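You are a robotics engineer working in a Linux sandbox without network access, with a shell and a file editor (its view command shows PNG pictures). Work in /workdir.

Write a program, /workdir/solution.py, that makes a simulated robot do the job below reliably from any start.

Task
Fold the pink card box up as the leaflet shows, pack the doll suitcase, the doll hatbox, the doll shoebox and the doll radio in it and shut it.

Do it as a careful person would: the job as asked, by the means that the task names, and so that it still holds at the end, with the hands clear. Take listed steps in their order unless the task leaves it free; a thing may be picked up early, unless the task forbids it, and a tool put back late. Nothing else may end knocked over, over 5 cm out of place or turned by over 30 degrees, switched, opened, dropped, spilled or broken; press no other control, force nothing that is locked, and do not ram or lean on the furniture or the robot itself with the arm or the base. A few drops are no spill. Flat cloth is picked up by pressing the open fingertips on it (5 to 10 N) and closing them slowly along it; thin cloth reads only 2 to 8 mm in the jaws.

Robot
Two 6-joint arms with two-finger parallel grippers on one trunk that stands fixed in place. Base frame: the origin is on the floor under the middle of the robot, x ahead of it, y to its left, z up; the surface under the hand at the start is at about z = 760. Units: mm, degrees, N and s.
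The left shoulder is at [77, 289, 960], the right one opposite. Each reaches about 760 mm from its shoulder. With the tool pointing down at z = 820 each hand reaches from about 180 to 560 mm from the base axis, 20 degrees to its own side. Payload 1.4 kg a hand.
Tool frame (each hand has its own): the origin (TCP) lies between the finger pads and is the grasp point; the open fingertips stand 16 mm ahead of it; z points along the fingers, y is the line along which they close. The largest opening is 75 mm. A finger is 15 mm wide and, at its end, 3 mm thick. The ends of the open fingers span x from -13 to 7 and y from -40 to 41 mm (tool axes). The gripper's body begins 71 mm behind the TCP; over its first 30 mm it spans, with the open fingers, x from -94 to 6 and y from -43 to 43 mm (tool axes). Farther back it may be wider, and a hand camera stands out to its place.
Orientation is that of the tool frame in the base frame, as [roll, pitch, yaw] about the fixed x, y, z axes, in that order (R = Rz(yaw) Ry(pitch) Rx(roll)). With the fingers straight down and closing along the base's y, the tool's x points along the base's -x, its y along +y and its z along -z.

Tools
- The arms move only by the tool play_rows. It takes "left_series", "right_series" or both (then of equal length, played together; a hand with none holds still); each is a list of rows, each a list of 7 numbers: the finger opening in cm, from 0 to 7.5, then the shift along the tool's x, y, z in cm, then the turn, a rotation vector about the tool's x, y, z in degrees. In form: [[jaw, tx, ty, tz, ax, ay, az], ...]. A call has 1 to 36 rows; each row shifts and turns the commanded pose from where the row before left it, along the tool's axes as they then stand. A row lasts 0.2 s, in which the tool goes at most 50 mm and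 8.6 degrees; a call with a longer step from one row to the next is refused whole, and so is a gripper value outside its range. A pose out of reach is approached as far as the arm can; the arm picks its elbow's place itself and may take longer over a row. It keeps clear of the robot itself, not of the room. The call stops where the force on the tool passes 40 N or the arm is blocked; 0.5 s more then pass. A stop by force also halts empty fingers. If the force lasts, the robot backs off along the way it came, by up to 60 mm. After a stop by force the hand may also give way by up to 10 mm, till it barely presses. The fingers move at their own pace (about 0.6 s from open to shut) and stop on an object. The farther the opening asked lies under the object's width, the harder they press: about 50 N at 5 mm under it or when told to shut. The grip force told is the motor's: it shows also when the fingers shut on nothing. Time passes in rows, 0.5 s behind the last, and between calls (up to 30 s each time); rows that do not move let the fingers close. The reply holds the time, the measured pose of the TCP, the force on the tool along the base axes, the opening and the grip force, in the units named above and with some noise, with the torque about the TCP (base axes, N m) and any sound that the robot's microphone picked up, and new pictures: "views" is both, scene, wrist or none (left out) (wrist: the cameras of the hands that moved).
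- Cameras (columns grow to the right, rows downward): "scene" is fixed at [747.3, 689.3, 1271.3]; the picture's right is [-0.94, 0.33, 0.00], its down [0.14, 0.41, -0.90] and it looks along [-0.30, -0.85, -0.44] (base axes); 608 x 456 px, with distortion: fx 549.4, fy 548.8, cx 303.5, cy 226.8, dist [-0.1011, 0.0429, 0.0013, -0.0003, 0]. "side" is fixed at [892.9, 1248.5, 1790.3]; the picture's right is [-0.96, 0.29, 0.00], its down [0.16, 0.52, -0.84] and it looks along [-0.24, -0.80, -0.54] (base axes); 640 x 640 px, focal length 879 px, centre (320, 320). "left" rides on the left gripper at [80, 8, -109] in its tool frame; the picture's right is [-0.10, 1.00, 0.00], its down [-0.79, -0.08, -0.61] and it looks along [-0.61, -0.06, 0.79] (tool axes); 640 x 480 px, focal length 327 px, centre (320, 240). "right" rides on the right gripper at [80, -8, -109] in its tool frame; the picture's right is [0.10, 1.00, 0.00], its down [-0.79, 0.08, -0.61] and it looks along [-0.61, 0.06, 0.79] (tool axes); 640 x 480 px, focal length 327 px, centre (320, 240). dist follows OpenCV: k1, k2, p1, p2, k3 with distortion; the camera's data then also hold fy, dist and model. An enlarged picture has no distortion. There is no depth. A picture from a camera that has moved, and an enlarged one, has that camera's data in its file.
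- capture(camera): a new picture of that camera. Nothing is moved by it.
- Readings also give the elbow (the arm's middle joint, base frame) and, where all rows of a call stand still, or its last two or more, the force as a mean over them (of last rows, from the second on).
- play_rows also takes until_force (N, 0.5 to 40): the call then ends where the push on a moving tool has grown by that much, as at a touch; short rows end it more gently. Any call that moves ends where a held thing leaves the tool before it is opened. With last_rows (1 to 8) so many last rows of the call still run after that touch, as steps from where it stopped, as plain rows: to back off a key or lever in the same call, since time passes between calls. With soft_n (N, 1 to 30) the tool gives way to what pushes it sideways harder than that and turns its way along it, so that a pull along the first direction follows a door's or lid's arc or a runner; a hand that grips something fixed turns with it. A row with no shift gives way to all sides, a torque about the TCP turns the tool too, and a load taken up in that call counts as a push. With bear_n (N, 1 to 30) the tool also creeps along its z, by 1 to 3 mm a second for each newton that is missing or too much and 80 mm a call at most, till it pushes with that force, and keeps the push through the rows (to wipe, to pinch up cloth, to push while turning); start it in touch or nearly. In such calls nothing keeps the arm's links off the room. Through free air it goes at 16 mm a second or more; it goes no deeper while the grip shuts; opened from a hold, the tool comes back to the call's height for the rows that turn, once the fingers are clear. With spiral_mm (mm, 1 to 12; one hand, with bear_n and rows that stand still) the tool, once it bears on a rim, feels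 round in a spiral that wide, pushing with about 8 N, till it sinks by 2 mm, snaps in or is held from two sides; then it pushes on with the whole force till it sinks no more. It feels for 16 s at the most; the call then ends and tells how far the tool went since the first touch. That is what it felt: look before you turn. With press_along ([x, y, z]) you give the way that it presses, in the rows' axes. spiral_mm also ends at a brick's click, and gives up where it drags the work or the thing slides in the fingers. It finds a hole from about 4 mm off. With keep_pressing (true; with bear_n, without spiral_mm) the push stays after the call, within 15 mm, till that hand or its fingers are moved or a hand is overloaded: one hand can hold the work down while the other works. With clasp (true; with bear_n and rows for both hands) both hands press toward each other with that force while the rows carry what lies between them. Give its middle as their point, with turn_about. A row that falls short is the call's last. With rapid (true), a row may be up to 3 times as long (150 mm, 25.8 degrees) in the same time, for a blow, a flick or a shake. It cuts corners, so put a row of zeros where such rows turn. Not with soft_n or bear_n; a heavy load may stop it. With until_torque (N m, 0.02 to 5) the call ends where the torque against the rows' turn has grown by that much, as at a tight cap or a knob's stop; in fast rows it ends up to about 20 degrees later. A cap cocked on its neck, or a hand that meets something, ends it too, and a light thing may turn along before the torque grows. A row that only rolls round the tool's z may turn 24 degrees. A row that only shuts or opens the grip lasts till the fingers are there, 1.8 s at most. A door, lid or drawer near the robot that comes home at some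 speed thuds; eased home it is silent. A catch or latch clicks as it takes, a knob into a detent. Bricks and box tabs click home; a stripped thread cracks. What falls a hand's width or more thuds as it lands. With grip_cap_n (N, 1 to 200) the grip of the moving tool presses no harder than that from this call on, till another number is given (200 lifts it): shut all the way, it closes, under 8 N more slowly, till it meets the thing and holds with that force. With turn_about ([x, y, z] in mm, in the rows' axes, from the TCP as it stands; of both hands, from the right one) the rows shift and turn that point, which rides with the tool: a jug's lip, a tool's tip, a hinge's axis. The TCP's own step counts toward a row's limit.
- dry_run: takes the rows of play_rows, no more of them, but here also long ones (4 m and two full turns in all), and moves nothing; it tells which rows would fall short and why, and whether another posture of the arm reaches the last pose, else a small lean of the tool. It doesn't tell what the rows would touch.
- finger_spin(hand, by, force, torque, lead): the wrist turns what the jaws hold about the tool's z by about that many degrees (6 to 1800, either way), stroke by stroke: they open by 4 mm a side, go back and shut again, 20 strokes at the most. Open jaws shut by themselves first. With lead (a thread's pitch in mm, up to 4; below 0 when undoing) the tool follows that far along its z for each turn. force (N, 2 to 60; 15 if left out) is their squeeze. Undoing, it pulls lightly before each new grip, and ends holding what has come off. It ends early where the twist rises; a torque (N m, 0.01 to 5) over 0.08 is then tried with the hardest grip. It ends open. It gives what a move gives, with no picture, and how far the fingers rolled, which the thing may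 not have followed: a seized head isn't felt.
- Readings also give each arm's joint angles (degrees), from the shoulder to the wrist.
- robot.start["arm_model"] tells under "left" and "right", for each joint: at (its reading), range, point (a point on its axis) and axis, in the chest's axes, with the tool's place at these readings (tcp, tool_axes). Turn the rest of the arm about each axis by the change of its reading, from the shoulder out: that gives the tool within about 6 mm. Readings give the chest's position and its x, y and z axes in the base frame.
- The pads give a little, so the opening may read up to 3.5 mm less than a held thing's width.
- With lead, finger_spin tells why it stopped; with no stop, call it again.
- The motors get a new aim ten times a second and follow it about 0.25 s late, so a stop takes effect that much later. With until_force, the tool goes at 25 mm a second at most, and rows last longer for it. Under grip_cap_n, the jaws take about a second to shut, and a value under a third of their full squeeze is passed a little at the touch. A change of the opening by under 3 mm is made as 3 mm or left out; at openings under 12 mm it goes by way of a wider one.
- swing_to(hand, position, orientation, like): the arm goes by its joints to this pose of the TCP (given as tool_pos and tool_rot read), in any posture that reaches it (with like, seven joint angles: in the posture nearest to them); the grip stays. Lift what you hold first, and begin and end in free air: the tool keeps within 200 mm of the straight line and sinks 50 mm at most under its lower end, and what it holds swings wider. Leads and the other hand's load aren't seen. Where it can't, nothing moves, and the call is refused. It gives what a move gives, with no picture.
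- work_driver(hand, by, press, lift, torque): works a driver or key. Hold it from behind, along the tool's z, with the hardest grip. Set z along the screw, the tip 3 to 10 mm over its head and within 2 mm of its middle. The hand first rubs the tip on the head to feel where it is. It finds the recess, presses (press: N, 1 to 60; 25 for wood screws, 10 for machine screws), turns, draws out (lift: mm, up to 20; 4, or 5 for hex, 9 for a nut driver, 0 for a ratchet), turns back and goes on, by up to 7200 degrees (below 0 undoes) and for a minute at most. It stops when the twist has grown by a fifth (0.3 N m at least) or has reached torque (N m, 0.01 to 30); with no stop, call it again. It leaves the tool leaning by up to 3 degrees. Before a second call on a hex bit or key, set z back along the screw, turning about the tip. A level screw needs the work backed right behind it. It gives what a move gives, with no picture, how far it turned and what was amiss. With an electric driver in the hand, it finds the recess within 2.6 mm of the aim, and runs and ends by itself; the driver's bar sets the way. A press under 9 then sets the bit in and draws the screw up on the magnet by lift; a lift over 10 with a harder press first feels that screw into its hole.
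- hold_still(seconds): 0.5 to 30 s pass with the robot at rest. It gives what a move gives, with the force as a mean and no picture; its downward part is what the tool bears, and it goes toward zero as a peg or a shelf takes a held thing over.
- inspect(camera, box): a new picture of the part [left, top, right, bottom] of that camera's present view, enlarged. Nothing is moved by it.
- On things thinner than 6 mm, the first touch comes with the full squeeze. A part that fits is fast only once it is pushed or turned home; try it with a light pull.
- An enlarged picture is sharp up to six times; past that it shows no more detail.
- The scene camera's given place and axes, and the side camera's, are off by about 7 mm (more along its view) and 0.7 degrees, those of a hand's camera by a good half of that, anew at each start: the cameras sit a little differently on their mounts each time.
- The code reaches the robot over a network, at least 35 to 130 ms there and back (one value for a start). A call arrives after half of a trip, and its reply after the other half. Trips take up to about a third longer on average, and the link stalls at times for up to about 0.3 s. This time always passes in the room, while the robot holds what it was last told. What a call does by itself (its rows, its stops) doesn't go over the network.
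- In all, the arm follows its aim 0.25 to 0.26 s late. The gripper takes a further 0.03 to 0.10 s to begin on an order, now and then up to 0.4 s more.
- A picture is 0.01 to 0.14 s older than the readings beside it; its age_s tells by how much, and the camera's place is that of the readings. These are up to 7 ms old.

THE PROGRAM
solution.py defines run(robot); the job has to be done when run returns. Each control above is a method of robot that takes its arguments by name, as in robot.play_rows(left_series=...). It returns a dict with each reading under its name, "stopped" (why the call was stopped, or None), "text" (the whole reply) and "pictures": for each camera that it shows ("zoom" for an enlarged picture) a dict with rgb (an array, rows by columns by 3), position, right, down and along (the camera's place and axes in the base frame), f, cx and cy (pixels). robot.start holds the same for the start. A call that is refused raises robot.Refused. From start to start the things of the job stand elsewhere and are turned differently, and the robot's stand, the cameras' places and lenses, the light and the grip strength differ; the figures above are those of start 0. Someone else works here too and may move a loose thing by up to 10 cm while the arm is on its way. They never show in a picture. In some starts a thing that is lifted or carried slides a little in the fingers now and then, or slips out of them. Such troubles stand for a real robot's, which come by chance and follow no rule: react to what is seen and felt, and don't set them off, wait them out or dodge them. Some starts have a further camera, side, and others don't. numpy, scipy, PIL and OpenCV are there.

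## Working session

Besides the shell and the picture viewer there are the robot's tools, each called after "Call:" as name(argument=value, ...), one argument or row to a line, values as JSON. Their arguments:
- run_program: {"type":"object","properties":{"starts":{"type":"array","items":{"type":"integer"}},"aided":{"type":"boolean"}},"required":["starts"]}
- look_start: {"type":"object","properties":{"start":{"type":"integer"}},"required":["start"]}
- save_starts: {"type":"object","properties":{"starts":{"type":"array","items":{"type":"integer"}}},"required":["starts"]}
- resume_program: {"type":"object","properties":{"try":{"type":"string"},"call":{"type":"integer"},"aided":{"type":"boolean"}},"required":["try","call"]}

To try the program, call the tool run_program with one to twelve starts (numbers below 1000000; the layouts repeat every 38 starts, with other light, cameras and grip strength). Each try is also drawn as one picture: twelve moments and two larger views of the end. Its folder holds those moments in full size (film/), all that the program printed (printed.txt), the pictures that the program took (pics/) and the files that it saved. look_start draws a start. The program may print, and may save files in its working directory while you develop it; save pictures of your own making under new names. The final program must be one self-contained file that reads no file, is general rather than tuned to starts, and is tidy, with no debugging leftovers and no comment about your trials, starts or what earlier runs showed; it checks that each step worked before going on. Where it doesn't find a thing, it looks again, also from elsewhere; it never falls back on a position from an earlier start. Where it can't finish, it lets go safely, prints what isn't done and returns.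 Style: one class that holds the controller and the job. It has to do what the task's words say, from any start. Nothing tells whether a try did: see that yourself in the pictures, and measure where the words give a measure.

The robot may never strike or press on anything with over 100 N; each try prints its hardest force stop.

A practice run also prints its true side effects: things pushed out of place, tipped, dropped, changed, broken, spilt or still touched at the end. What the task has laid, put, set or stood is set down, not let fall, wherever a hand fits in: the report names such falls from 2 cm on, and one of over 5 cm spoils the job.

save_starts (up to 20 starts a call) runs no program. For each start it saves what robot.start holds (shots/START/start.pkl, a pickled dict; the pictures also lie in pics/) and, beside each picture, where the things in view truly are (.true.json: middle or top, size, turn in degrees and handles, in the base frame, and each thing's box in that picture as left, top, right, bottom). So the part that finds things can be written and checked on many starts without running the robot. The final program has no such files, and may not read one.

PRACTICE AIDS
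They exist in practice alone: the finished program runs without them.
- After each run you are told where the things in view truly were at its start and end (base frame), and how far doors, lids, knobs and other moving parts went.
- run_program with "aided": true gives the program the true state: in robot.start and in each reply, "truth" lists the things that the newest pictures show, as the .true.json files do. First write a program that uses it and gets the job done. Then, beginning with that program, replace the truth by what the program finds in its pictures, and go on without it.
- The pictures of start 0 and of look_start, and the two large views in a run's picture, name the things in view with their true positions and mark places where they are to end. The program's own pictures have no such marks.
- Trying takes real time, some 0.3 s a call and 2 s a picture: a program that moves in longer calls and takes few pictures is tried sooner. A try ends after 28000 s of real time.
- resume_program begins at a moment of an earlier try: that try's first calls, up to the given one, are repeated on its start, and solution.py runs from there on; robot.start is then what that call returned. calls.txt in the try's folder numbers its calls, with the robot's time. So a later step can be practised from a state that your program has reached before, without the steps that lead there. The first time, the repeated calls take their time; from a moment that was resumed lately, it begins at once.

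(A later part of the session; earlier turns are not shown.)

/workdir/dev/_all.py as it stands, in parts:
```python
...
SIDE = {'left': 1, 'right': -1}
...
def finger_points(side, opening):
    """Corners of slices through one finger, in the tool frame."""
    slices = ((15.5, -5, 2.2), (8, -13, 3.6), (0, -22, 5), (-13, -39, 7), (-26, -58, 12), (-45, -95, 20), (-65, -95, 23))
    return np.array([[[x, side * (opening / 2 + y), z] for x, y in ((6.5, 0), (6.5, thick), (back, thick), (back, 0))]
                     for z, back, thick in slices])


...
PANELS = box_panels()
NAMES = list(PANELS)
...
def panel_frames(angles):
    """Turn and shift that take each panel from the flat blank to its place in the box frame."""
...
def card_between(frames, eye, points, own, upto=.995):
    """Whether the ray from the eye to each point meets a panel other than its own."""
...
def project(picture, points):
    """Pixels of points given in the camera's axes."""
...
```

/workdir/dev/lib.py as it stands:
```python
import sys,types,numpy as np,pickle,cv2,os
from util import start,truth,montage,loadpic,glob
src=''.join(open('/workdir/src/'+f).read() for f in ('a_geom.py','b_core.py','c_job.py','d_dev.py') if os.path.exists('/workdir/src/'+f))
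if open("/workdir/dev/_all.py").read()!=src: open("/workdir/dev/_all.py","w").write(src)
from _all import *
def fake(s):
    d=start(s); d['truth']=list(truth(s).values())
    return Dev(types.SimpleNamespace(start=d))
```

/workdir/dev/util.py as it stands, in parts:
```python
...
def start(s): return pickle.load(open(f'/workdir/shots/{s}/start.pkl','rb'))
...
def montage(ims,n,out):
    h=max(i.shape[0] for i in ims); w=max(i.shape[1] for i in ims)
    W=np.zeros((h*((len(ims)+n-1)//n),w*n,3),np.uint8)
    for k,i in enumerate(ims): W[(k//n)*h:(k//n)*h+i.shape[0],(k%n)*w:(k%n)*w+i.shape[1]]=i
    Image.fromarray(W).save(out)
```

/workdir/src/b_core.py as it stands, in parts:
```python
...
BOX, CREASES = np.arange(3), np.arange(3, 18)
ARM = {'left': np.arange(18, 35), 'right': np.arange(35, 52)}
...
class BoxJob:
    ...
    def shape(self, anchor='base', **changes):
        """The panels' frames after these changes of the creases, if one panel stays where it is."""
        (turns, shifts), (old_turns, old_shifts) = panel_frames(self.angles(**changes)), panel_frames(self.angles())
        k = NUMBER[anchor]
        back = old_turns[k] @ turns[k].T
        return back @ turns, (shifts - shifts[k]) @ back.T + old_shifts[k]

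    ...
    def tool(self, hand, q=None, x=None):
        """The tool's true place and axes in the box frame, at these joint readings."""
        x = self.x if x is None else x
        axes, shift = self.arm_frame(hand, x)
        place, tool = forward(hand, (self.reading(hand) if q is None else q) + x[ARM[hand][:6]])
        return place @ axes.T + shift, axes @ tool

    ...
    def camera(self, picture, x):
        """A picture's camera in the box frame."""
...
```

Call:
run_program(
  starts=[25,34,3,0,9,33],
  aided=true,
)

```text
start 25: the program ran to its end; ended at 546 s after 306 calls; force stops 0; side effects: none; picture: runs/060_start25/film.png
truly, at the start (base frame, mm): pink card box middle [397.0, -119.0, 761.0], turned -125.0 degrees; doll suitcase middle [655.0, 205.0, 773.0], turned 163.0 degrees; pink card box inside top [399.0, -120.0, 763.0], turned -125.0 degrees; doll hatbox middle [569.0, 235.0, 773.0], turned 159.0 degrees; doll shoebox middle [624.0, 125.0, 773.0], turned 152.0 degrees; doll radio middle [539.0, 158.0, 772.0], turned 165.0 degrees; pink card box inner wall middle [275.0, -32.0, 761.0], turned to 0.0 degrees (shut 90.0, open 0.0); pink card box wall top middle [297.0, -48.0, 761.0], turned to -0.0 degrees (shut 90.0, open 0.0); pink card box front wall middle [319.0, -64.0, 761.0], turned to -0.0 degrees (shut 90.0, open 0.0); pink card box right front ear middle [248.0, -161.0, 761.0], turned to -0.0 degrees (shut 90.0, open 0.0); pink card box right side middle [328.0, -217.0, 761.0], turned to 0.0 degrees (shut 90.0, open 0.0); pink card box left front ear middle [387.0, 36.0, 761.0], turned to -0.0 degrees (shut 90.0, open 0.0); pink card box left side middle [467.0, -20.0, 761.0], turned to 0.0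 degrees (shut 90.0, open 0.0); pink card box back wall middle [476.0, -174.0, 761.0], turned to -0.0 degrees (shut 90.0, open 0.0); pink card box right back ear middle [406.0, -272.0, 761.0], turned to 0.0 degrees (shut 90.0, open 0.0); small white tray middle [597.0, 180.0, 765.0], turned 159.0 degrees
truly, at the end (base frame, mm): pink card box middle [300.0, 13.0, 764.0], turned -179.0 degrees; doll suitcase middle [655.0, 205.0, 773.0], turned 163.0 degrees; pink card box inside top [300.0, 12.0, 766.0], turned -179.0 degrees; doll hatbox middle [569.0, 235.0, 773.0], turned 159.0 degrees; doll shoebox middle [624.0, 125.0, 773.0], turned 152.0 degrees; doll radio middle [539.0, 158.0, 772.0], turned 165.0 degrees; red dress doll right leg middle [345.0, -404.0, 858.0], turned to 66.0 degrees (shut 0.0, open 90.0); red dress doll head middle [359.0, -458.0, 870.0], turned to 0.3 degrees (shut 0.0, open 50.0); red dress doll middle [355.0, -438.0, 858.0], turned -141.0 degrees; toy swing middle [353.0, -424.0, 865.0], turned -125.0 degrees; red dress doll left leg middle [349.0, -403.0, 837.0], turned to 25.0 degrees (shut 0.0, open 90.0); swing seat middle [351.0, -413.0, 829.0], turned to 5.1 degrees (shut 0.0, open 45.0); pink card box lid flap middle [304.0, -251.0, 808.0], turned to 1.2 degrees (shut 90.0, open 0.0); pink card box lid middle [302.0, -169.0, 782.0], turned to 24.3 degrees (shut 90.0, open 0.0); pink card box right lid wing middle [192.0, -174.0, 782.0], turned to -0.7 degrees (shut 90.0, open 0.0); doll shoe middle [143.0, -466.0, 773.0], turned -135.0 degrees
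truly, parts that move: pink card box inner wall turns from 90 (shut) to 0 (open) degrees: 0 at the start, 0 to 108.9 on the way, 108.6 at the end; pink card box wall top turns from 90 (shut) to 0 (open) degrees: -0 at the start, -0 to 97.2 on the way, 69.8 at the end; pink card box front wall turns from 90 (shut) to 0 (open) degrees: -0 at the start, -0 to 90.8 on the way, 89.8 at the end; pink card box right front ear turns from 90 (shut) to 0 (open) degrees: -0 at the start, -78.9 to 172 on the way, 89.6 at the end; pink card box right side turns from 90 (shut) to 0 (open) degrees: 0 at the start, 0 to 161.7 on the way, 90.6 at the end; pink card box left front ear turns from 90 (shut) to 0 (open) degrees: -0 at the start, -78.9 to 172 on the way, 89.6 at the end; pink card box left side turns from 90 (shut) to 0 (open) degrees: 0 at the start, 0 to 161.5 on the way, 91.4 at the end; pink card box back wall turns from 90 (shut) to 0 (open) degrees: -0 at the start, -33.3 to 10.4 on the way, -8.8 at the end
   !! 234 ['stopped in row 3 (left hand): the held thing left the tool; the commanded pose is now the measured one']
the left arm was stopped: stopped in row 3 (left hand): the held thing left the tool; the commanded pose is now the measured one
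the box has moved
   !! 252 ['the right forearm leant on something, up to 16 N']
the box has moved
   !! 257 ['the right forearm leant on something, up to 7 N']
the tabs did not come right
not done: tabs, wingL, wingR, flap, back, suitcase, hatbox, shoebox, radio, lid
t=546 real 1087 cpu 35

start 34: the program ran to its end; ended at 582 s after 293 calls; force stops 0; side effects: none; picture: runs/060_start34/film.png
truly, at the start (base frame, mm): pink card box middle [370.0, -38.0, 761.0], turned -139.0 degrees; doll suitcase middle [594.0, 218.0, 773.0], turned -151.0 degrees; pink card box inside top [371.0, -39.0, 763.0], turned -139.0 degrees; doll hatbox middle [512.0, 175.0, 773.0], turned -155.0 degrees; doll shoebox middle [631.0, 140.0, 773.0], turned -162.0 degrees; doll radio middle [547.0, 101.0, 772.0], turned -149.0 degrees; pink card box right side middle [279.0, -118.0, 761.0], turned to 0.0 degrees (shut 90.0, open 0.0); pink card box right back ear middle [342.0, -189.0, 761.0], turned to 0.0 degrees (shut 90.0, open 0.0); pink card box right front ear middle [215.0, -44.0, 761.0], turned to -0.0 degrees (shut 90.0, open 0.0); pink card box left front ear middle [396.0, 115.0, 761.0], turned to -0.0 degrees (shut 90.0, open 0.0); pink card box back wall middle [433.0, -110.0, 761.0], turned to -0.0 degrees (shut 90.0, open 0.0); pink card box front wall middle [306.0, 34.0, 761.0], turned to -0.0 degrees (shut 90.0, open 0.0); pink card box inner wall middle [270.0, 75.0, 761.0], turned to -0.0 degrees (shut 90.0, open 0.0); pink card box wall top middle [288.0, 55.0, 761.0], turned to -0.0 degrees (shut 90.0, open 0.0); pink card box right lid wing middle [412.0, -253.0, 761.0], turned to 0.0 degrees (shut 90.0, open 0.0); pink card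 box lid middle [493.0, -178.0, 761.0], turned to -0.0 degrees (shut 90.0, open 0.0)
truly, at the end (base frame, mm): pink card box middle [373.0, -50.0, 762.0], turned -141.0 degrees; doll suitcase middle [594.0, 218.0, 773.0], turned -151.0 degrees; pink card box inside top [375.0, -51.0, 763.0], turned -141.0 degrees; doll hatbox middle [512.0, 175.0, 773.0], turned -155.0 degrees; doll shoebox middle [631.0, 140.0, 773.0], turned -162.0 degrees; doll radio middle [547.0, 101.0, 772.0], turned -149.0 degrees; red dress doll right leg middle [345.0, -404.0, 858.0], turned to 66.0 degrees (shut 0.0, open 90.0); red dress doll head middle [359.0, -458.0, 870.0], turned to 0.3 degrees (shut 0.0, open 50.0); red dress doll middle [355.0, -438.0, 858.0], turned -141.0 degrees; red dress doll left arm middle [339.0, -444.0, 849.0], turned to 44.2 degrees (shut 0.0, open 170.0); toy swing middle [353.0, -424.0, 865.0], turned -125.0 degrees; red dress doll left leg middle [349.0, -403.0, 837.0], turned to 25.0 degrees (shut 0.0, open 90.0); swing seat middle [351.0, -413.0, 829.0], turned to 5.1 degrees (shut 0.0, open 45.0); pink card box right lid wing middle [406.0, -266.0, 762.0], turned to 0.1 degrees (shut 90.0, open 0.0); pink card box right back ear middle [361.0, -146.0, 786.0], turned to 92.8 degrees (shut 90.0, open 0.0); doll shoe middle [143.0, -466.0, 773.0], turned -135.0 degrees
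truly, parts that move: pink card box right side turns from 90 (shut) to 0 (open) degrees: 0 at the start, 0 to 161.9 on the way, 88.6 at the end; pink card box right back ear turns from 90 (shut) to 0 (open) degrees: 0 at the start, -78.9 to 172 on the way, 92.8 at the end; pink card box right front ear turns from 90 (shut) to 0 (open) degrees: -0 at the start, -78.9 to 172 on the way, 99.7 at the end; pink card box left front ear turns from 90 (shut) to 0 (open) degrees: -0 at the start, -78.4 to 172 on the way, 98.7 at the end; pink card box back wall turns from 90 (shut) to 0 (open) degrees: -0 at the start, -0.9 to 3.1 on the way, -0 at the end; pink card box front wall turns from 90 (shut) to 0 (open) degrees: -0 at the start, -0 to 91.6 on the way, 52.5 at the end; pink card box inner wall turns from 90 (shut) to 0 (open) degrees: -0 at the start, -0 to 16.7 on the way, 4.7 at the end; pink card box wall top turns from 90 (shut) to 0 (open) degrees: -0 at the start, -0 to 103.4 on the way, 60.3 at the end
the inner did not come right
not done: inner, tabs, wingL, wingR, flap, back, suitcase, hatbox, shoebox, radio, lid
t=582 real 1109 cpu 34

start 3: the program ran to its end; ended at 961 s after 322 calls; force stops 0; side effects: none; picture: runs/060_start3/film.png
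truly, at the start (base frame, mm): pink card box middle [504.0, -202.0, 761.0], turned -94.0 degrees; doll suitcase middle [458.0, 75.0, 773.0], turned 60.0 degrees; pink card box inside top [506.0, -202.0, 763.0], turned -94.0 degrees; doll hatbox middle [506.0, 153.0, 773.0], turned 56.0 degrees; doll shoebox middle [387.0, 123.0, 773.0], turned 49.0 degrees; doll radio middle [438.0, 199.0, 772.0], turned 62.0 degrees; pink card box wall top middle [381.0, -193.0, 761.0], turned to -0.0 degrees (shut 90.0, open 0.0); pink card box inner wall middle [355.0, -191.0, 761.0], turned to 0.0 degrees (shut 90.0, open 0.0); pink card box front wall middle [409.0, -195.0, 761.0], turned to -0.0 degrees (shut 90.0, open 0.0); pink card box right front ear middle [398.0, -315.0, 761.0], turned to -0.0 degrees (shut 90.0, open 0.0); pink card box left front ear middle [416.0, -74.0, 761.0], turned to -0.0 degrees (shut 90.0, open 0.0); pink card box right side middle [495.0, -322.0, 761.0], turned to 0.0 degrees (shut 90.0, open 0.0); small white tray middle [447.0, 138.0, 765.0], turned 56.0 degrees; pink card box left side middle [513.0, -82.0, 761.0], turned to 0.0 degrees (shut 90.0, open 0.0); pink card box back wall middle [600.0, -209.0, 761.0], turned to -0.0 degrees (shut 90.0, open 0.0); pink card box right back ear middle [590.0, -329.0, 761.0], turned to 0.0 degrees (shut 90.0, open 0.0)
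truly, at the end (base frame, mm): pink card box middle [504.0, -202.0, 761.0], turned -94.0 degrees; doll suitcase middle [458.0, 75.0, 773.0], turned 60.0 degrees; pink card box inside top [506.0, -202.0, 763.0], turned -94.0 degrees; doll hatbox middle [506.0, 153.0, 773.0], turned 56.0 degrees; doll shoebox middle [387.0, 123.0, 773.0], turned 49.0 degrees; doll radio middle [438.0, 199.0, 772.0], turned 62.0 degrees; pink card box right front ear middle [398.0, -315.0, 761.0], turned to -0.0 degrees (shut 90.0, open 0.0); pink card box inner wall middle [355.0, -191.0, 761.0], turned to 0.0 degrees (shut 90.0, open 0.0); pink card box wall top middle [381.0, -193.0, 761.0], turned to -0.0 degrees (shut 90.0, open 0.0); pink card box front wall middle [409.0, -195.0, 761.0], turned to -0.0 degrees (shut 90.0, open 0.0); pink card box right side middle [495.0, -322.0, 761.0], turned to 0.0 degrees (shut 90.0, open 0.0); small white tray middle [447.0, 138.0, 765.0], turned 56.0 degrees
truly, parts that move: pink card box wall top turns from 90 (shut) to 0 (open) degrees: -0 at the start, -0 to -0 on the way, -0 at the end; pink card box inner wall turns from 90 (shut) to 0 (open) degrees: 0 at the start, 0 to 0 on the way, 0 at the end; pink card box front wall turns from 90 (shut) to 0 (open) degrees: -0 at the start, -0 to -0 on the way, -0 at the end; pink card box right front ear turns from 90 (shut) to 0 (open) degrees: -0 at the start, -0 to -0 on the way, -0 at the end; pink card box left front ear turns from 90 (shut) to 0 (open) degrees: -0 at the start, -0 to -0 on the way, -0 at the end; pink card box right side turns from 90 (shut) to 0 (open) degrees: 0 at the start, 0 to 0 on the way, 0 at the end; pink card box left side turns from 90 (shut) to 0 (open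) degrees: 0 at the start, 0 to 0 on the way, 0 at the end; pink card box back wall turns from 90 (shut) to 0 (open) degrees: -0 at the start, -0 to -0 on the way, -0 at the end
the arms find no free way
the arms find no free way
the arms find no free way
the arms find no free way
the arms find no free way
the arms find no free way
the arms find no free way
the arms find no free way
the arms find no free way
the arms find no free way
the arms find no free way
the arms find no free way
the arms find no free way
the arms find no free way
the arms find no free way
the arms find no free way
the arms find no free way
the arms find no free way
the arms find no free way
the arms find no free way
the arms find no free way
the arms find no free way
the arms find no free way
the arms find no free way
the arms find no free way
the arms find no free way
the arms find no free way
the arms find no free way
the arms find no free way
the arms find no free way
the arms find no free way
the arms find no free way
the arms find no free way
the arms find no free way
the arms find no free way
the arms find no free way
the arms find no free way
the arms find no free way
the arms find no free way
the arms find no free way
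the arms find no free way
the arms find no free way
the arms find no free way
the arms find no free way
the arms find no free way
the arms find no free way
the arms find no free way
the arms find no free way
the arms find no free way
the arms find no free way
the arms find no free way
the arms find no free way
the arms find no free way
the arms find no free way
the arms find no free way
the arms find no free way
the arms find no free way
the arms find no free way
the arms find no free way
the arms find no free way
the arms find no free way
the arms find no free way
the arms find no free way
the arms find no free way
the arms find no free way
the arms find no free way
the arms find no free way
the arms find no free way
the arms find no free way
the arms find no free way
not done: sideL, sideR, rearL, rearR, earL, earR, front, inner, tabs, wingL, wingR, flap, back, suitcase, hatbox, shoebox, radio, lid
t=961 real 1888 cpu 856

start 0: the program ran to its end; ended at 1021 s after 323 calls; force stops 0; side effects: none; picture: runs/060_start0/film.png
truly, at the start (base frame, mm): pink card box middle [411.0, -192.0, 762.0], turned -137.0 degrees; doll suitcase middle [576.0, 14.0, 773.0], turned 33.0 degrees; pink card box inside top [412.0, -194.0, 763.0], turned -137.0 degrees; doll hatbox middle [655.0, 62.0, 773.0], turned 29.0 degrees; doll shoebox middle [535.0, 89.0, 773.0], turned 22.0 degrees; doll radio middle [615.0, 134.0, 772.0], turned 35.0 degrees; pink card box right side middle [323.0, -275.0, 762.0], turned to 0.0 degrees (shut 90.0, open 0.0); pink card box right front ear middle [256.0, -203.0, 762.0], turned to 0.0 degrees (shut 90.0, open 0.0); pink card box front wall middle [345.0, -122.0, 761.0], turned to -0.0 degrees (shut 90.0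, open 0.0); pink card box wall top middle [327.0, -102.0, 761.0], turned to 0.0 degrees (shut 90.0, open 0.0); pink card box inner wall middle [308.0, -83.0, 761.0], turned to 0.0 degrees (shut 90.0, open 0.0); pink card box right back ear middle [388.0, -344.0, 762.0], turned to 0.0 degrees (shut 90.0, open 0.0); pink card box back wall middle [476.0, -262.0, 761.0], turned to -0.0 degrees (shut 90.0, open 0.0); pink card box left front ear middle [432.0, -39.0, 761.0], turned to -0.0 degrees (shut 90.0, open 0.0); pink card box left side middle [499.0, -110.0, 761.0], turned to 0.0 degrees (shut 90.0, open 0.0); pink card box right lid wing middle [459.0, -406.0, 761.0], turned to 0.0 degrees (shut 90.0, open 0.0)
truly, at the end (base frame, mm): pink card box middle [411.0, -192.0, 762.0], turned -137.0 degrees; doll suitcase middle [576.0, 14.0, 773.0], turned 33.0 degrees; pink card box inside top [412.0, -194.0, 763.0], turned -137.0 degrees; doll hatbox middle [655.0, 62.0, 773.0], turned 29.0 degrees; doll shoebox middle [535.0, 89.0, 773.0], turned 22.0 degrees; doll radio middle [615.0, 134.0, 772.0], turned 35.0 degrees; red dress doll right leg middle [345.0, -545.0, 858.0], turned to 66.0 degrees (shut 0.0, open 90.0); red dress doll right arm middle [353.0, -574.0, 876.0], turned to 45.5 degrees (shut 0.0, open 170.0); red dress doll left leg middle [349.0, -544.0, 837.0], turned to 25.0 degrees (shut 0.0, open 90.0); red dress doll middle [355.0, -579.0, 858.0], turned -141.0 degrees; toy swing middle [353.0, -565.0, 865.0], turned -125.0 degrees; red dress doll head middle [359.0, -599.0, 870.0], turned to 0.3 degrees (shut 0.0, open 50.0); swing seat middle [351.0, -554.0, 829.0], turned to 5.1 degrees (shut 0.0, open 45.0); red dress doll left arm middle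 [339.0, -585.0, 849.0], turned to 44.2 degrees (shut 0.0, open 170.0); pink card box right side middle [323.0, -275.0, 762.0], turned to 0.0 degrees (shut 90.0, open 0.0); pink card box right back ear middle [388.0, -344.0, 762.0], turned to 0.0 degrees (shut 90.0, open 0.0)
truly, parts that move: pink card box right side turns from 90 (shut) to 0 (open) degrees: 0 at the start, 0 to 0 on the way, 0 at the end; pink card box right front ear turns from 90 (shut) to 0 (open) degrees: 0 at the start, 0 to 0 on the way, 0 at the end; pink card box front wall turns from 90 (shut) to 0 (open) degrees: -0 at the start, -0 to -0 on the way, -0 at the end; pink card box wall top turns from 90 (shut) to 0 (open) degrees: 0 at the start, 0 to 0 on the way, 0 at the end; pink card box inner wall turns from 90 (shut) to 0 (open) degrees: 0 at the start, 0 to 0 on the way, 0 at the end; pink card box right back ear turns from 90 (shut) to 0 (open) degrees: 0 at the start, 0 to 0 on the way, 0 at the end; pink card box back wall turns from 90 (shut) to 0 (open) degrees: -0 at the start, -0 to -0 on the way, -0 at the end; pink card box left front ear turns from 90 (shut) to 0 (open) degrees: -0 at the start, -0 to -0 on the way, -0 at the end
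the arms find no free way
the arms find no free way
the arms find no free way
the arms find no free way
the arms find no free way
the arms find no free way
the arms find no free way
the arms find no free way
the arms find no free way
the arms find no free way
the arms find no free way
the arms find no free way
the arms find no free way
the arms find no free way
the arms find no free way
the arms find no free way
the arms find no free way
the arms find no free way
the arms find no free way
the arms find no free way
the arms find no free way
the arms find no free way
the arms find no free way
the arms find no free way
the arms find no free way
the arms find no free way
the arms find no free way
the arms find no free way
the arms find no free way
the arms find no free way
the arms find no free way
the arms find no free way
the arms find no free way
the arms find no free way
the arms find no free way
the arms find no free way
the arms find no free way
the arms find no free way
the arms find no free way
the arms find no free way
the arms find no free way
the arms find no free way
the arms find no free way
the arms find no free way
the arms find no free way
the arms find no free way
the arms find no free way
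the arms find no free way
the arms find no free way
the arms find no free way
the arms find no free way
the arms find no free way
the arms find no free way
the arms find no free way
the arms find no free way
the arms find no free way
the arms find no free way
the arms find no free way
the arms find no free way
the arms find no free way
the arms find no free way
the arms find no free way
the arms find no free way
the arms find no free way
the arms find no free way
the arms find no free way
the arms find no free way
the arms find no free way
the arms find no free way
the arms find no free way
not done: sideL, sideR, rearL, rearR, earL, earR, front, inner, tabs, wingL, wingR, flap, back, suitcase, hatbox, shoebox, radio, lid
t=1021 real 2009 cpu 895

start 9: the program ran to its end; ended at 309 s after 163 calls; force stops 0; side effects: none; picture: runs/060_start9/film.png
truly, at the start (base frame, mm): pink card box middle [283.0, -105.0, 761.0], turned -130.0 degrees; doll suitcase middle [558.0, 211.0, 773.0], turned -136.0 degrees; pink card box inside top [284.0, -106.0, 763.0], turned -130.0 degrees; doll hatbox middle [491.0, 149.0, 773.0], turned -140.0 degrees; doll shoebox middle [614.0, 145.0, 773.0], turned -147.0 degrees; doll radio middle [543.0, 86.0, 772.0], turned -134.0 degrees; pink card box back wall middle [356.0, -166.0, 761.0], turned to -0.0 degrees (shut 90.0, open 0.0); pink card box left side middle [361.0, -12.0, 761.0], turned to 0.0 degrees (shut 90.0, open 0.0); pink card box left back ear middle [433.0, -73.0, 761.0], turned to 0.0 degrees (shut 90.0, open 0.0); pink card box front wall middle [210.0, -43.0, 761.0], turned to -0.0 degrees (shut 90.0, open 0.0); pink card box wall top middle [189.0, -25.0, 761.0], turned to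 -0.0 degrees (shut 90.0, open 0.0); pink card box right side middle [205.0, -197.0, 761.0], turned to 0.0 degrees (shut 90.0, open 0.0); pink card box left front ear middle [286.0, 50.0, 761.0], turned to -0.0 degrees (shut 90.0, open 0.0); pink card box right back ear middle [278.0, -258.0, 761.0], turned to 0.0 degrees (shut 90.0, open 0.0); pink card box lid middle [426.0, -224.0, 761.0], turned to -0.0 degrees (shut 90.0, open 0.0); pink card box inner wall middle [168.0, -8.0, 761.0], turned to -0.0 degrees (shut 90.0, open 0.0)
truly, at the end (base frame, mm): pink card box middle [343.0, -185.0, 762.0], turned 59.0 degrees; doll suitcase middle [558.0, 211.0, 773.0], turned -136.0 degrees; pink card box inside top [342.0, -184.0, 763.0], turned 59.0 degrees; doll hatbox middle [491.0, 149.0, 773.0], turned -140.0 degrees; doll shoebox middle [614.0, 145.0, 773.0], turned -147.0 degrees; doll radio middle [543.0, 86.0, 772.0], turned -134.0 degrees; red dress doll right arm middle [317.0, -468.0, 876.0], turned to 45.5 degrees (shut 0.0, open 170.0); red dress doll right leg middle [310.0, -439.0, 858.0], turned to 66.0 degrees (shut 0.0, open 90.0); red dress doll head middle [323.0, -493.0, 870.0], turned to 0.3 degrees (shut 0.0, open 50.0); red dress doll middle [320.0, -473.0, 858.0], turned -141.0 degrees; red dress doll left leg middle [314.0, -438.0, 837.0], turned to 25.0 degrees (shut 0.0, open 90.0); toy swing middle [318.0, -459.0, 865.0], turned -125.0 degrees; swing seat middle [315.0, -448.0, 829.0], turned to 5.1 degrees (shut 0.0, open 45.0); pink card box left side middle [293.0, -269.0, 786.0], turned to 84.8 degrees (shut 90.0, open 0.0); pink card box left front ear middle [360.0, -332.0, 784.0], turned to -41.8 degrees (shut 90.0, open 0.0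); pink card box left back ear middle [208.0, -240.0, 784.0], turned to -41.8 degrees (shut 90.0, open 0.0)
truly, parts that move: pink card box back wall turns from 90 (shut) to 0 (open) degrees: -0 at the start, -1 to -0 on the way, 0 at the end; pink card box left side turns from 90 (shut) to 0 (open) degrees: 0 at the start, 0 to 161.7 on the way, 84.8 at the end; pink card box left back ear turns from 90 (shut) to 0 (open) degrees: 0 at the start, -78.9 to 0 on the way, -41.8 at the end; pink card box front wall turns from 90 (shut) to 0 (open) degrees: -0 at the start, -0 to 0.7 on the way, 0.4 at the end; pink card box wall top turns from 90 (shut) to 0 (open) degrees: -0 at the start, -0 to -0 on the way, 0 at the end; pink card box right side turns from 90 (shut) to 0 (open) degrees: 0 at the start, 0 to 0.2 on the way, 0.2 at the end; pink card box left front ear turns from 90 (shut) to 0 (open) degrees: -0 at the start, -78.9 to -0 on the way, -41.8 at the end; pink card box right back ear turns from 90 (shut) to 0 (open) degrees: 0 at the start, 0 to 0.1 on the way, 0 at the end
   !! 43 ["right hand out of reach, approached as far as the arm can: row 18 (row 18: the arm would meet the robot's body; short by 6.0 mm an"]
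the right arm was stopped: out of reach
the sideR did not come right
not done: sideR, rearL, rearR, earL, earR, front, inner, tabs, wingL, wingR, flap, back, suitcase, hatbox, shoebox, radio, lid
t=309 real 550 cpu 30

start 33: the program ran to its end; ended at 518 s after 291 calls; force stops 0; side effects: none; picture: runs/060_start33/film.png
truly, at the start (base frame, mm): pink card box middle [340.0, -101.0, 761.0], turned -162.0 degrees; doll suitcase middle [494.0, 196.0, 773.0], turned -100.0 degrees; pink card box inside top [341.0, -102.0, 763.0], turned -162.0 degrees; doll hatbox middle [475.0, 107.0, 773.0], turned -104.0 degrees; doll shoebox middle [577.0, 175.0, 773.0], turned -111.0 degrees; doll radio middle [554.0, 86.0, 772.0], turned -98.0 degrees; pink card box right side middle [226.0, -138.0, 761.0], turned to 0.0 degrees (shut 90.0, open 0.0); pink card box back wall middle [370.0, -192.0, 761.0], turned to -0.0 degrees (shut 90.0, open 0.0); pink card box front wall middle [311.0, -10.0, 761.0], turned to -0.0 degrees (shut 90.0, open 0.0); pink card box wall top middle [303.0, 16.0, 761.0], turned to -0.0 degrees (shut 90.0, open 0.0); pink card box right back ear middle [255.0, -228.0, 761.0], turned to 0.0 degrees (shut 90.0, open 0.0); pink card box right front ear middle [196.0, -45.0, 761.0], turned to -0.0 degrees (shut 90.0, open 0.0); pink card box left side middle [455.0, -64.0, 761.0], turned to 0.0 degrees (shut 90.0, open 0.0); pink card box inner wall middle [294.0, 42.0, 761.0], turned to 0.0 degrees (shut 90.0, open 0.0); pink card box left back ear middle [484.0, -155.0, 761.0], turned to 0.0 degrees (shut 90.0, open 0.0); pink card box left front ear middle [425.0, 29.0, 761.0], turned to -0.0 degrees (shut 90.0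, open 0.0)
truly, at the end (base frame, mm): pink card box middle [344.0, -95.0, 761.0], turned -160.0 degrees; doll suitcase middle [496.0, 196.0, 773.0], turned -99.0 degrees; pink card box inside top [345.0, -97.0, 763.0], turned -160.0 degrees; doll hatbox middle [478.0, 106.0, 773.0], turned -103.0 degrees; doll shoebox middle [579.0, 176.0, 773.0], turned -110.0 degrees; doll radio middle [558.0, 87.0, 772.0], turned -98.0 degrees; red dress doll right leg middle [274.0, -474.0, 858.0], turned to 66.0 degrees (shut 0.0, open 90.0); red dress doll head middle [288.0, -529.0, 870.0], turned to 0.3 degrees (shut 0.0, open 50.0); red dress doll left leg middle [278.0, -474.0, 837.0], turned to 25.0 degrees (shut 0.0, open 90.0); toy swing middle [282.0, -495.0, 865.0], turned -125.0 degrees; red dress doll left arm middle [269.0, -514.0, 849.0], turned to 44.2 degrees (shut 0.0, open 170.0); swing seat middle [280.0, -483.0, 829.0], turned to 5.1 degrees (shut 0.0, open 45.0); pink card box right lid wing middle [307.0, -311.0, 762.0], turned to 0.1 degrees (shut 90.0, open 0.0); pink card box right back ear middle [301.0, -182.0, 786.0], turned to 93.3 degrees (shut 90.0, open 0.0); pink card box lid middle [409.0, -270.0, 762.0], turned to -0.0 degrees (shut 90.0, open 0.0); pink card box lid flap middle [439.0, -351.0, 762.0], turned to 0.0 degrees (shut 90.0, open 0.0)
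truly, parts that move: pink card box right side turns from 90 (shut) to 0 (open) degrees: 0 at the start, 0 to 151.4 on the way, 88.3 at the end; pink card box back wall turns from 90 (shut) to 0 (open) degrees: -0 at the start, -0.9 to 0.2 on the way, 0 at the end; pink card box front wall turns from 90 (shut) to 0 (open) degrees: -0 at the start, -0 to 90.9 on the way, 89.2 at the end; pink card box wall top turns from 90 (shut) to 0 (open) degrees: -0 at the start, -0 to 97.4 on the way, 71.7 at the end; pink card box right back ear turns from 90 (shut) to 0 (open) degrees: 0 at the start, -37.9 to 172 on the way, 93.3 at the end; pink card box right front ear turns from 90 (shut) to 0 (open) degrees: -0 at the start, -46.9 to 172 on the way, 89.5 at the end; pink card box left side turns from 90 (shut) to 0 (open) degrees: 0 at the start, 0 to 161.6 on the way, 90.4 at the end; pink card box inner wall turns from 90 (shut) to 0 (open) degrees: 0 at the start, 0 to 107.3 on the way, 101.6 at the end
the tabs did not come right
not done: tabs, wingL, wingR, flap, back, suitcase, hatbox, shoebox, radio, lid
t=518 real 973 cpu 50
```

```bash
cd /workdir/dev; python lg.py 060 | cut -c1-420; python lg.py 060 33 180 400 | grep -v "look\|pin tip" | head -90
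```

```text
060_start0 sideL@41 !(the arms find no free way) sideL@45 !(the arms find no free way) sideL@49 !(the arms find no free way) sideL@53 !(the arms find no free way) sideL@57 !(the arms find no free way) sideL@61 !(the arms find no free way) sideL@65 !(the arms find no free way) sideL@69 !(the arms find no free way) sideL@73 !(the arms find no free way) sideL@77 !(the arms find no free way) sideL@81 !(the arms find no f
060_start25 sideL@40 sideR@55=83 sideL@85=87 rearL@114=5 rearR@130=94 earL@143=94 earR@158=93 rearL@174=94 front@190=7 inner@211=68 !(the left arm was stopped: stopped in row) inner@244=96 !(the box has moved) tabs@250 !(the box has moved) tabs@256 tabs@268 tabs@279 tabs@290 t 542
060_start3 sideL@40 !(the arms find no free way) sideL@44 !(the arms find no free way) sideL@48 !(the arms find no free way) sideL@52 !(the arms find no free way) sideL@56 !(the arms find no free way) sideL@60 !(the arms find no free way) sideL@64 !(the arms find no free way) sideL@68 !(the arms find no free way) sideL@72 !(the arms find no free way) sideL@76 !(the arms find no free way) sideL@80 !(the arms find no f
060_start33 sideL@39=86 sideR@67=83 rearL@98=93 rearR@114=94 earL@130=94 >7@147 earR@163=94 >8@178 front@195=8 inner@213=106 tabs@240 tabs@253 tabs@264 tabs@275 t 513
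060_start34 sideL@40=90 sideR@70=86 rearL@101=94 rearR@118=93 earL@133=168 earR@151=169 front@167=7 inner@188=2 inner@215=9 inner@238=8 inner@261=9 t 573
060_start9 sideL@41 !(the right arm was stopped: out of reach) sideL@53=85 >18@81 sideR@99 sideR@115 sideR@128 sideR@141 t 300
187 r take tip [-96 -2 17] err [0 0 -1] F [2 0 1] w 36
189 r slide tip [15 -93 19] err [0 1 1] F [0 -1 0] w 2 front=0 sideL=89 box [344 -96 -160]
191 r let_go tip [-96 -3 61] err [1 0 -2] F [-1 0 -1] w 36
 STEP front
 chose right q [19 48 82 53 50 -91] lean 39 at [-97 32 36] hold (([6, -88, 20]), 20) 1s
203 r take tip [-96 23 24] err [1 1 -1] F [-1 0 1] w 36
205 r break_front tip [-97 -18 82] err [0 -1 0] F [-1 2 -3] w 2 front=42 earR=92 earL=92 box [338 -79 -160]
206 r break_front tip [-98 24 24] err [-1 1 0] F [1 -1 0] w 2 front=0 box [344 -96 -160]
208 r let_go tip [-97 51 56] err [0 1 -3] F [-1 0 -1] w 36
 STEP inner
 chose left q [33 25 128 19 77 56] lean 14 at [6 -186 17] hold (([10, 33, 19]), 21) 1s
223 l roll_front tip [11 -183 2] err [4 -1 -1] F [0 0 2] w 0
224 l roll_front tip [10 -77 82] err [3 2 1] F [2 -5 0] w 0 front=83 top=6 inner=5
225 l steer tip [10 -60 81] err [2 1 -2] F [2 -7 0] w 0 front=91 top=13 inner=10 sideR=88
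 share 1
226 l steer tip [10 -60 74] err [2 1 0] F [-1 0 3] w 24 top=32 inner=13 earR=99 earL=99
 share 1
227 l steer tip [8 -63 60] err [1 2 0] F [-2 2 4] w 49 top=52 earR=100 earL=100
 share 1
228 l steer tip [7 -62 45] err [0 2 -1] F [0 0 4] w 58 top=72 inner=12
 share 1
229 l steer tip [9 -59 32] err [1 2 -3] F [0 0 5] w 51 top=94 sideR=90 earR=94 earL=94
 share 1
230 l roll_front tip [9 -56 4] err [1 0 -2] F [1 -4 5] w 33 front=90 top=97 inner=52 sideL=90 earR=91 earL=91
231 l roll_front tip [9 -57 6] err [2 -1 -5] F [1 -1 -4] w 33 earR=90 earL=90
233 l roll_front tip [9 -64 2] err [1 -4 -4] F [0 -2 18] w 19 top=79 inner=88 sideR=89
234 l roll_front tip [10 -66 5] err [1 -2 3] F [-3 1 3] w 12 top=69 inner=107 earR=91
236 l roll_front tip [9 -58 79] err [2 -1 -3] F [0 0 -1] w 26 top=70 inner=106 earR=90
 STEP tabs
 chose left q [45 44 79 57 88 67] lean 0 at [-8 -67 68] hold None 0s
248 l press_tabs tip [0 -67 50] err [1 0 -2] F [0 -1 24] w 3 inner=105
249 l press_tabs tip [2 -68 74] err [4 -1 -3] F [0 0 0] w 3
 STEP tabs
 chose left q [46 44 79 58 88 68] lean 1 at [4 -67 68] hold None 0s
259 l press_tabs tip [0 -68 49] err [2 -1 -3] F [0 0 23] w 3
260 l press_tabs tip [2 -69 74] err [3 -2 -3] F [0 1 -2] w 3
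 STEP tabs
 chose left q [45 44 79 58 88 67] lean 0 at [-7 -67 68] hold None 0s
270 l press_tabs tip [1 -69 49] err [1 -2 -3] F [0 0 24] w 3 top=71 inner=103
271 l press_tabs tip [2 -69 73] err [3 -2 -4] F [0 1 -1] w 3
 STEP tabs
 chose left q [45 44 78 59 89 68] lean 2 at [-6 -67 68] hold None 0s
281 l press_tabs tip [1 -70 48] err [1 -2 -4] F [0 0 25] w 3 inner=102
282 l press_tabs tip [2 -69 73] err [2 -2 -4] F [-1 0 -1] w 3
287 l withdraw tip [-4 -67 74] err [1 2 0] F [0 2 0] w 3
289 l withdraw tip [-2 -70 155] err [2 -2 -4] F [2 -4 -1] w 18
```

```bash
cd /workdir/dev; python lg.py 060 34 133 238 | grep -v "pin tip\|share" | cut -c1-140; python lg.py 060 25 114 129 | grep -v "pin tip\|share"| cut -c1-140
```

```text
 STEP earL
 chose left q [19 36 104 26 69 6] lean 23 at [-147 -93 42] hold (([42, -35, 19]), 15) 1s
 look 11 box off [1 0 -1]
144 l fold_ear tip [-144 -89 27] err [0 -2 -2] F [1 0 2] w 0
146 l fold_ear tip [-98 -41 36] err [1 -9 0] F [2 -7 0] w 8 front=0 sideL=88 earL=172 box [365 -50 -140]
147 l fold_ear tip [-92 -35 65] err [-3 -3 -6] F [-1 0 -2] w 12 sideL=91 earL=168
 look 12 box off [1 -1 -1]
 STEP earR
 chose left q [62 40 96 37 80 49] lean 9 at [141 -88 43] hold (([11, 110, 19]), 19) 1s
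 look 13 box off [1 -1 -1] earL=99
161 l fold_ear tip [144 -88 28] err [1 0 0] F [0 0 0] w 0
162 l fold_ear tip [94 -35 38] err [-5 -3 3] F [-2 -4 2] w 9 sideR=85 earR=172 box [367 -50 -141]
163 l fold_ear tip [89 -33 66] err [0 -1 -5] F [1 1 -1] w 12 back=3 sideR=87 earR=169
 look 14 box off [0 -1 1]
 STEP front
 chose left q [39 59 61 44 86 -10] lean 14 at [-96 27 36] hold (([4, -91, 19]), 18) 1s
 look 15 box off [1 -1 -1] back=0 sideR=88 earR=100 box [372 -48 -141]
178 l take tip [-97 34 25] err [-1 2 3] F [0 -2 0] w 36 rearL=82
180 l break_front tip [-102 1 103] err [-6 10 18] F [-2 3 1] w 2 front=44 earR=99 rearL=29 box [359 -33 -141]
181 l break_front tip [-101 35 25] err [-5 4 4] F [0 -8 0] w 2 front=-0 box [372 -49 -141]
183 l let_go tip [-96 18 60] err [-1 -2 -5] F [-2 4 -1] w 36 rearL=55
 look 16 box off [1 0 -1]
 STEP inner
 chose left q [34 20 140 10 79 74] lean 12 at [3 -185 18] hold (([-4, 50, 18]), 31) 1s
 look 17 box off [2 0 -1]
198 l roll_front tip [4 -184 1] err [0 -2 -2] F [2 0 1] w 0
199 l roll_front tip [5 -81 82] err [1 -2 1] F [0 -4 2] w 0 front=86 top=15 inner=3
200 l steer tip [5 -71 81] err [0 -10 -2] F [-1 -9 4] w 0 front=91 top=25 inner=6 earR=109 earL=109
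201 l steer tip [4 -76 73] err [0 -14 -1] F [-1 -4 8] w 24 top=54 inner=9 earR=114 earL=114
202 l steer tip [3 -78 62] err [-1 -13 1] F [-1 -5 10] w 48 top=81
203 l steer tip [4 -82 55] err [0 -17 8] F [-2 -8 21] w 57 top=85 sideR=90 earR=115 earL=115
204 l steer tip [4 -81 51] err [0 -19 15] F [-2 -12 26] w 53 top=87 sideR=92 earL=116
205 l roll_front tip [5 -71 60] err [1 -15 54] F [-5 -11 30] w 33
206 l roll_front tip [6 -71 64] err [2 -15 52] F [-4 -9 20] w 33 inner=8
208 l roll_front tip [4 -71 64] err [-3 -4 -1] F [1 2 21] w 0 front=88 top=97 inner=2 earR=100 earL=99
209 l roll_front tip [6 -74 72] err [2 -2 8] F [-1 0 4] w 0 front=86 top=79
211 l roll_front tip [7 -61 85] err [2 -4 3] F [0 -2 1] w 26 top=73
 look 18 box off [1 -1 -1]
 STEP inner
 chose left q [37 12 131 22 86 77] lean 13 at [-8 -150 78] hold (([-4, 50, 18]), 31) 1s
 look 19 box off [1 -1 -1] front=52 top=56 inner=2
221 l roll_front tip [-7 -148 62] err [1 -1 -1] F [1 1 1] w 0
222 l roll_front tip [-9 -70 83] err [-1 9 3] F [-1 -3 2] w 0 front=78 top=61
223 l steer tip [-12 -38 91] err [-3 23 8] F [0 0 0] w 0 front=86 top=66
224 l steer tip [-12 -43 82] err [-4 19 9] F [-1 2 2] w 24 front=67 top=92 inner=6
225 l steer tip [-12 -41 79] err [-4 23 20] F [-1 1 9] w 48 front=56 top=103 inner=8
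226 l steer tip [-11 -39 78] err [-2 25 33] F [-1 -4 23] w 57 top=102 inner=10 earR=102 earL=101
227 l steer tip [-10 -42 71] err [-2 19 36] F [-2 -7 28] w 51 top=100 inner=12 earR=108 earL=107
228 l roll_front tip [-10 -45 62] err [-2 11 56] F [-3 -5 31] w 35 front=60 top=98 inner=13 earR=126 earL=125
229 l roll_front tip [-10 -44 67] err [-2 12 56] F [-2 -4 20] w 34 earR=128 earL=128
231 l roll_front tip [-11 -53 66] err [-2 -2 0] F [0 2 20] w 0 front=62 top=95 inner=17 earR=136 earL=136
232 l roll_front tip [-10 -51 71] err [1 2 5] F [0 -2 3] w 0 top=98 inner=13 earR=128 earL=128
234 l roll_front tip [-8 -55 82] err [0 1 1] F [-2 0 0] w 26 front=60 top=86 inner=9 earR=100 earL=99
 look 20 box off [1 -1 -1]
 STEP inner
 chose left q [37 15 126 28 86 77] lean 9 at [-8 -149 78] hold (([-4, 50, 18]), 31) 1s
 look 21 box off [1 -1 -1] front=41 top=58 inner=4
 STEP rearL
 chose right q [25 66 52 48 79 91] lean 19 at [-183 48 31] hold (([-67, -86, 18]), 34) 0s
 look 9 box off [0 -1 0]
123 r fold_ear tip [-187 49 16] err [1 1 0] F [-1 1 0] w 0
125 r fold_ear tip [-98 34 34] err [1 1 -1] F [0 0 0] w 0 back=-1 lid=2 sideL=92 rearL=5 box [392 -119 -127]
126 r fold_ear tip [-94 33 67] err [2 0 -4] F [2 -1 -1] w 12
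 look 10 box off [0 -1 0]
```

```bash
cd /workdir/dev; cat > lk.py <<'EOF'
from lib import *
import sys
def folder(run,s): return glob.glob(f'/workdir/runs/{run}*_start{s}')[0]
def load(path):
    d=pickle.load(open(path,'rb'))
    for p in d['pics']:
        p['rgb']=cv2.imdecode(p['rgb'],1); p['image']=np.float32(cv2.GaussianBlur(p['rgb'].astype(np.float32),(0,0),.6)/d['white'][p['name']])
    return d
_c=None
def job(d):
    global _c
    if _c is None: _c=BoxJob(types.SimpleNamespace(start=start(0)))
    c=_c; c.x=d['x'].copy(); c.P=d['P'].copy(); c.random=np.random.default_rng(0); c.items=dict(d.get('items',{})); return c
def overlay(c,p,x=None,z=1.3):
    x=c.x if x is None else x
    im=cv2.resize(p['rgb'],None,fx=z,fy=z,interpolation=cv2.INTER_CUBIC); axes,eye=c.camera(p,x); fr=panel_frames(x[CREASES])
    def px(P):
        s=(P-eye)@axes; return np.int32(((project(p,s)+.5)*z-.5)*8),s[...,2]>20
    for k,n in enumerate(NAMES):
        o=PANELS[n][3]; o=np.concatenate([np.linspace(a,b,int(np.linalg.norm(b-a)/4)+2) for a,b in zip(o,np.roll(o,-1,0))])
        P=np.c_[o,0*o[:,0]+1.5]@fr[0][k].T+fr[1][k]; u,ok=px(P); ok&=~card_between(fr,eye,P,np.full(len(P),k),.98)
        for a in u[ok]: cv2.circle(im,a.tolist(),6,(0,255,0),-1,cv2.LINE_AA,3)
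    for h in SIDE:
        pl,t=c.tool(h,p['joints'][h],x)
        for side in (1,-1):
            F=finger_points(side,p['openings'][h])@t.T+pl; u,ok=px(F)
            if ok.all():
                for j in (0,3): cv2.polylines(im,[u[:,j]],False,(255,255,0),1,cv2.LINE_AA,3)
    return im
if __name__=='__main__':
    d=load(f'{folder(sys.argv[1],sys.argv[2])}/look{int(sys.argv[3]):03d}.pkl'); c=job(d)
    if len(sys.argv)>4: c.x[CREASES]=d['true']
    print(d['who'],d['names'],'true',d['true'].round(),'sd',np.sqrt(np.diag(c.P))[[0,1,2]].round(2))
    for h in SIDE: print(h,c.x[ARM[h]].round(1))
    montage([cv2.resize(overlay(c,p,z=720/p['rgb'].shape[1]),(720,540)) for p in d['pics']],2,'/workdir/m1.png')
EOF
python lk.py 060 34 17 t
```

```text
['arrange', 'roll_front'] [] true [ 0.  7.  0. -0. -0.  0.  0. 88. 99. 93.  0. 92. 98. 55.  0.] sd [2.1 2.1 0.2]
left [-0.8 -0.1 -2.8  4.8  2.3 -1.7 -7.8 -2.3 18.8  0.5  0.8  1.  -3.9 -3.5  1.1 -0.1 -0.1]
right [-0.4  0.6 -0.2 -1.8 -1.2  0.5 -2.2  0.7  3.2 -0.5 -0.2  0.5 -7.7 -8.6  1.1 -0.4 -0.5]Traceback (most recent call last):
  File "/workdir/dev/lk.py", line 35, in <module>
    montage([cv2.resize(overlay(c,p,z=720/p['rgb'].shape[1]),(720,540)) for p in d['pics']],2,'/workdir/m1.png')
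                        ~~~~~~~^^^^^^^^^^^^^^^^^^^^^^^^^^^^^
  File "/workdir/dev/lk.py", line 28, in overlay
    for j in (0,3): cv2.polylines(im,[u[:,j]],False,(255,255,0),1,cv2.LINE_AA,3)
                    ~~~~~~~~~~~~~^^^^^^^^^^^^^^^^^^^^^^^^^^^^^^^^^^^^^^^^^^^^^^^
cv2.error: OpenCV(4.12.0) /io/opencv/modules/imgproc/src/drawing.cpp:2458: error: (-215:Assertion failed) p.checkVector(2, CV_32S) >= 0 in function 'polylines'
```

View /workdir/m1.png

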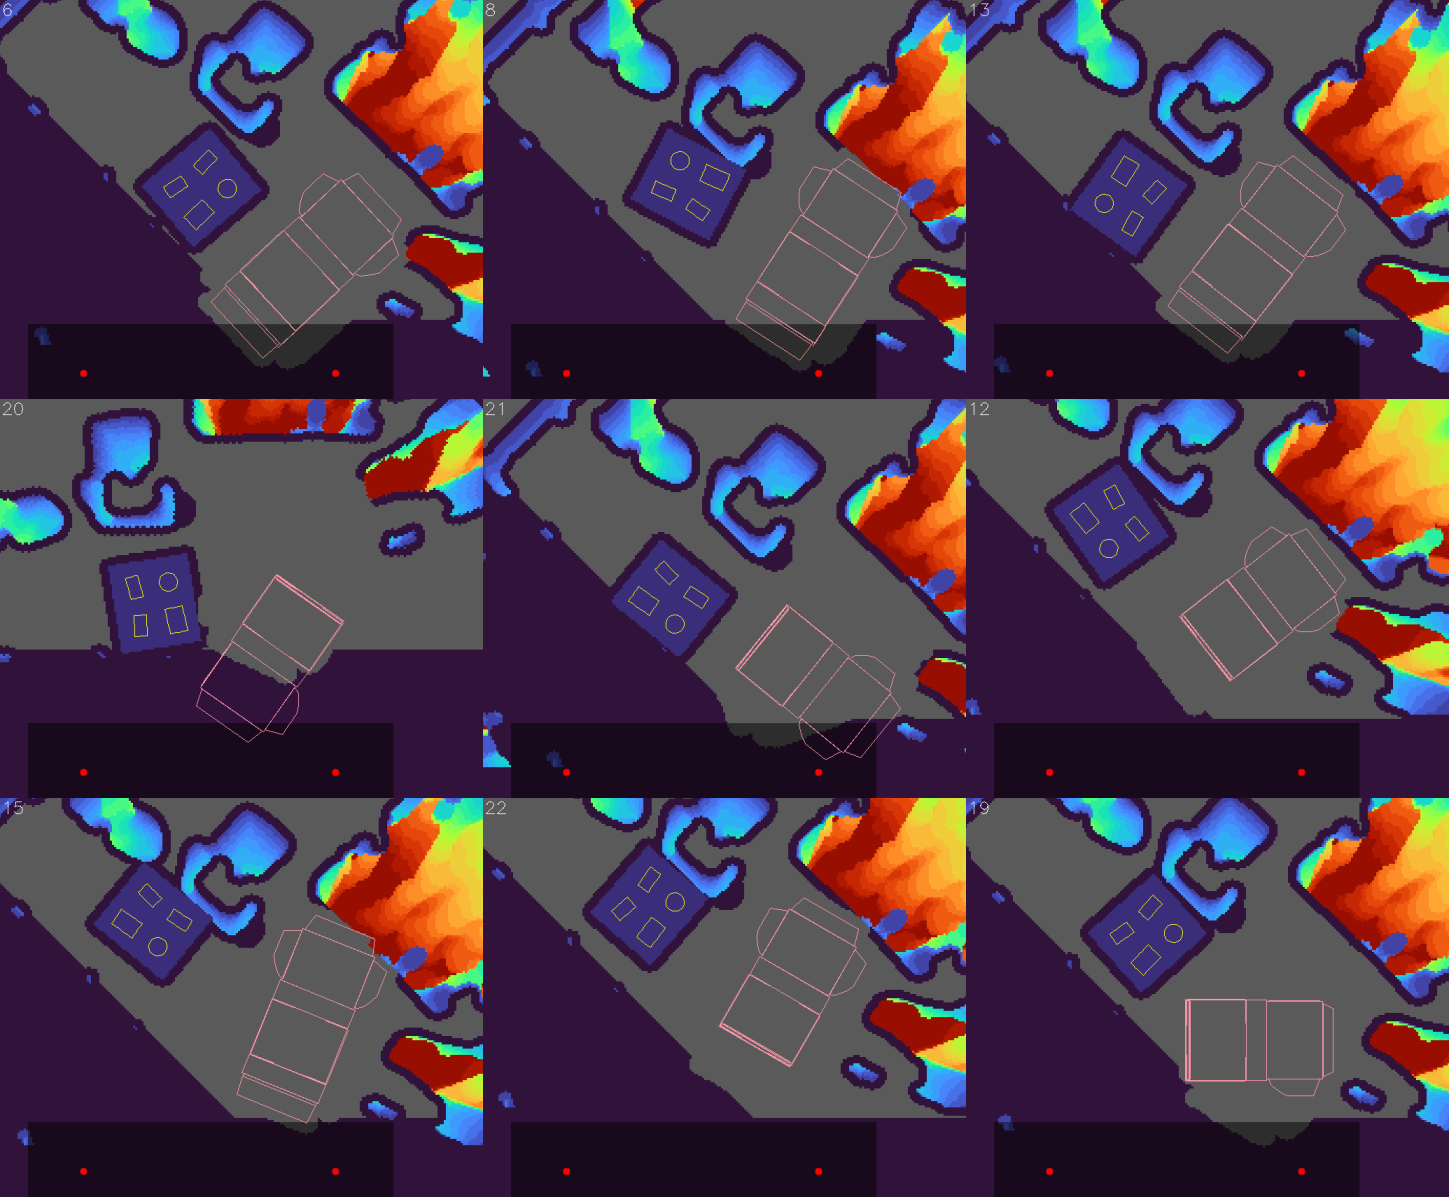

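```bash
cd /workdir/dev; sed -i 's/cv2.polylines(im,\[u\[:,j\]\]/cv2.polylines(im,[np.ascontiguousarray(u[:,j])]/' lk.py; python lk.py 060 34 17 t >/dev/null && echo ok
```

```text
ok
```

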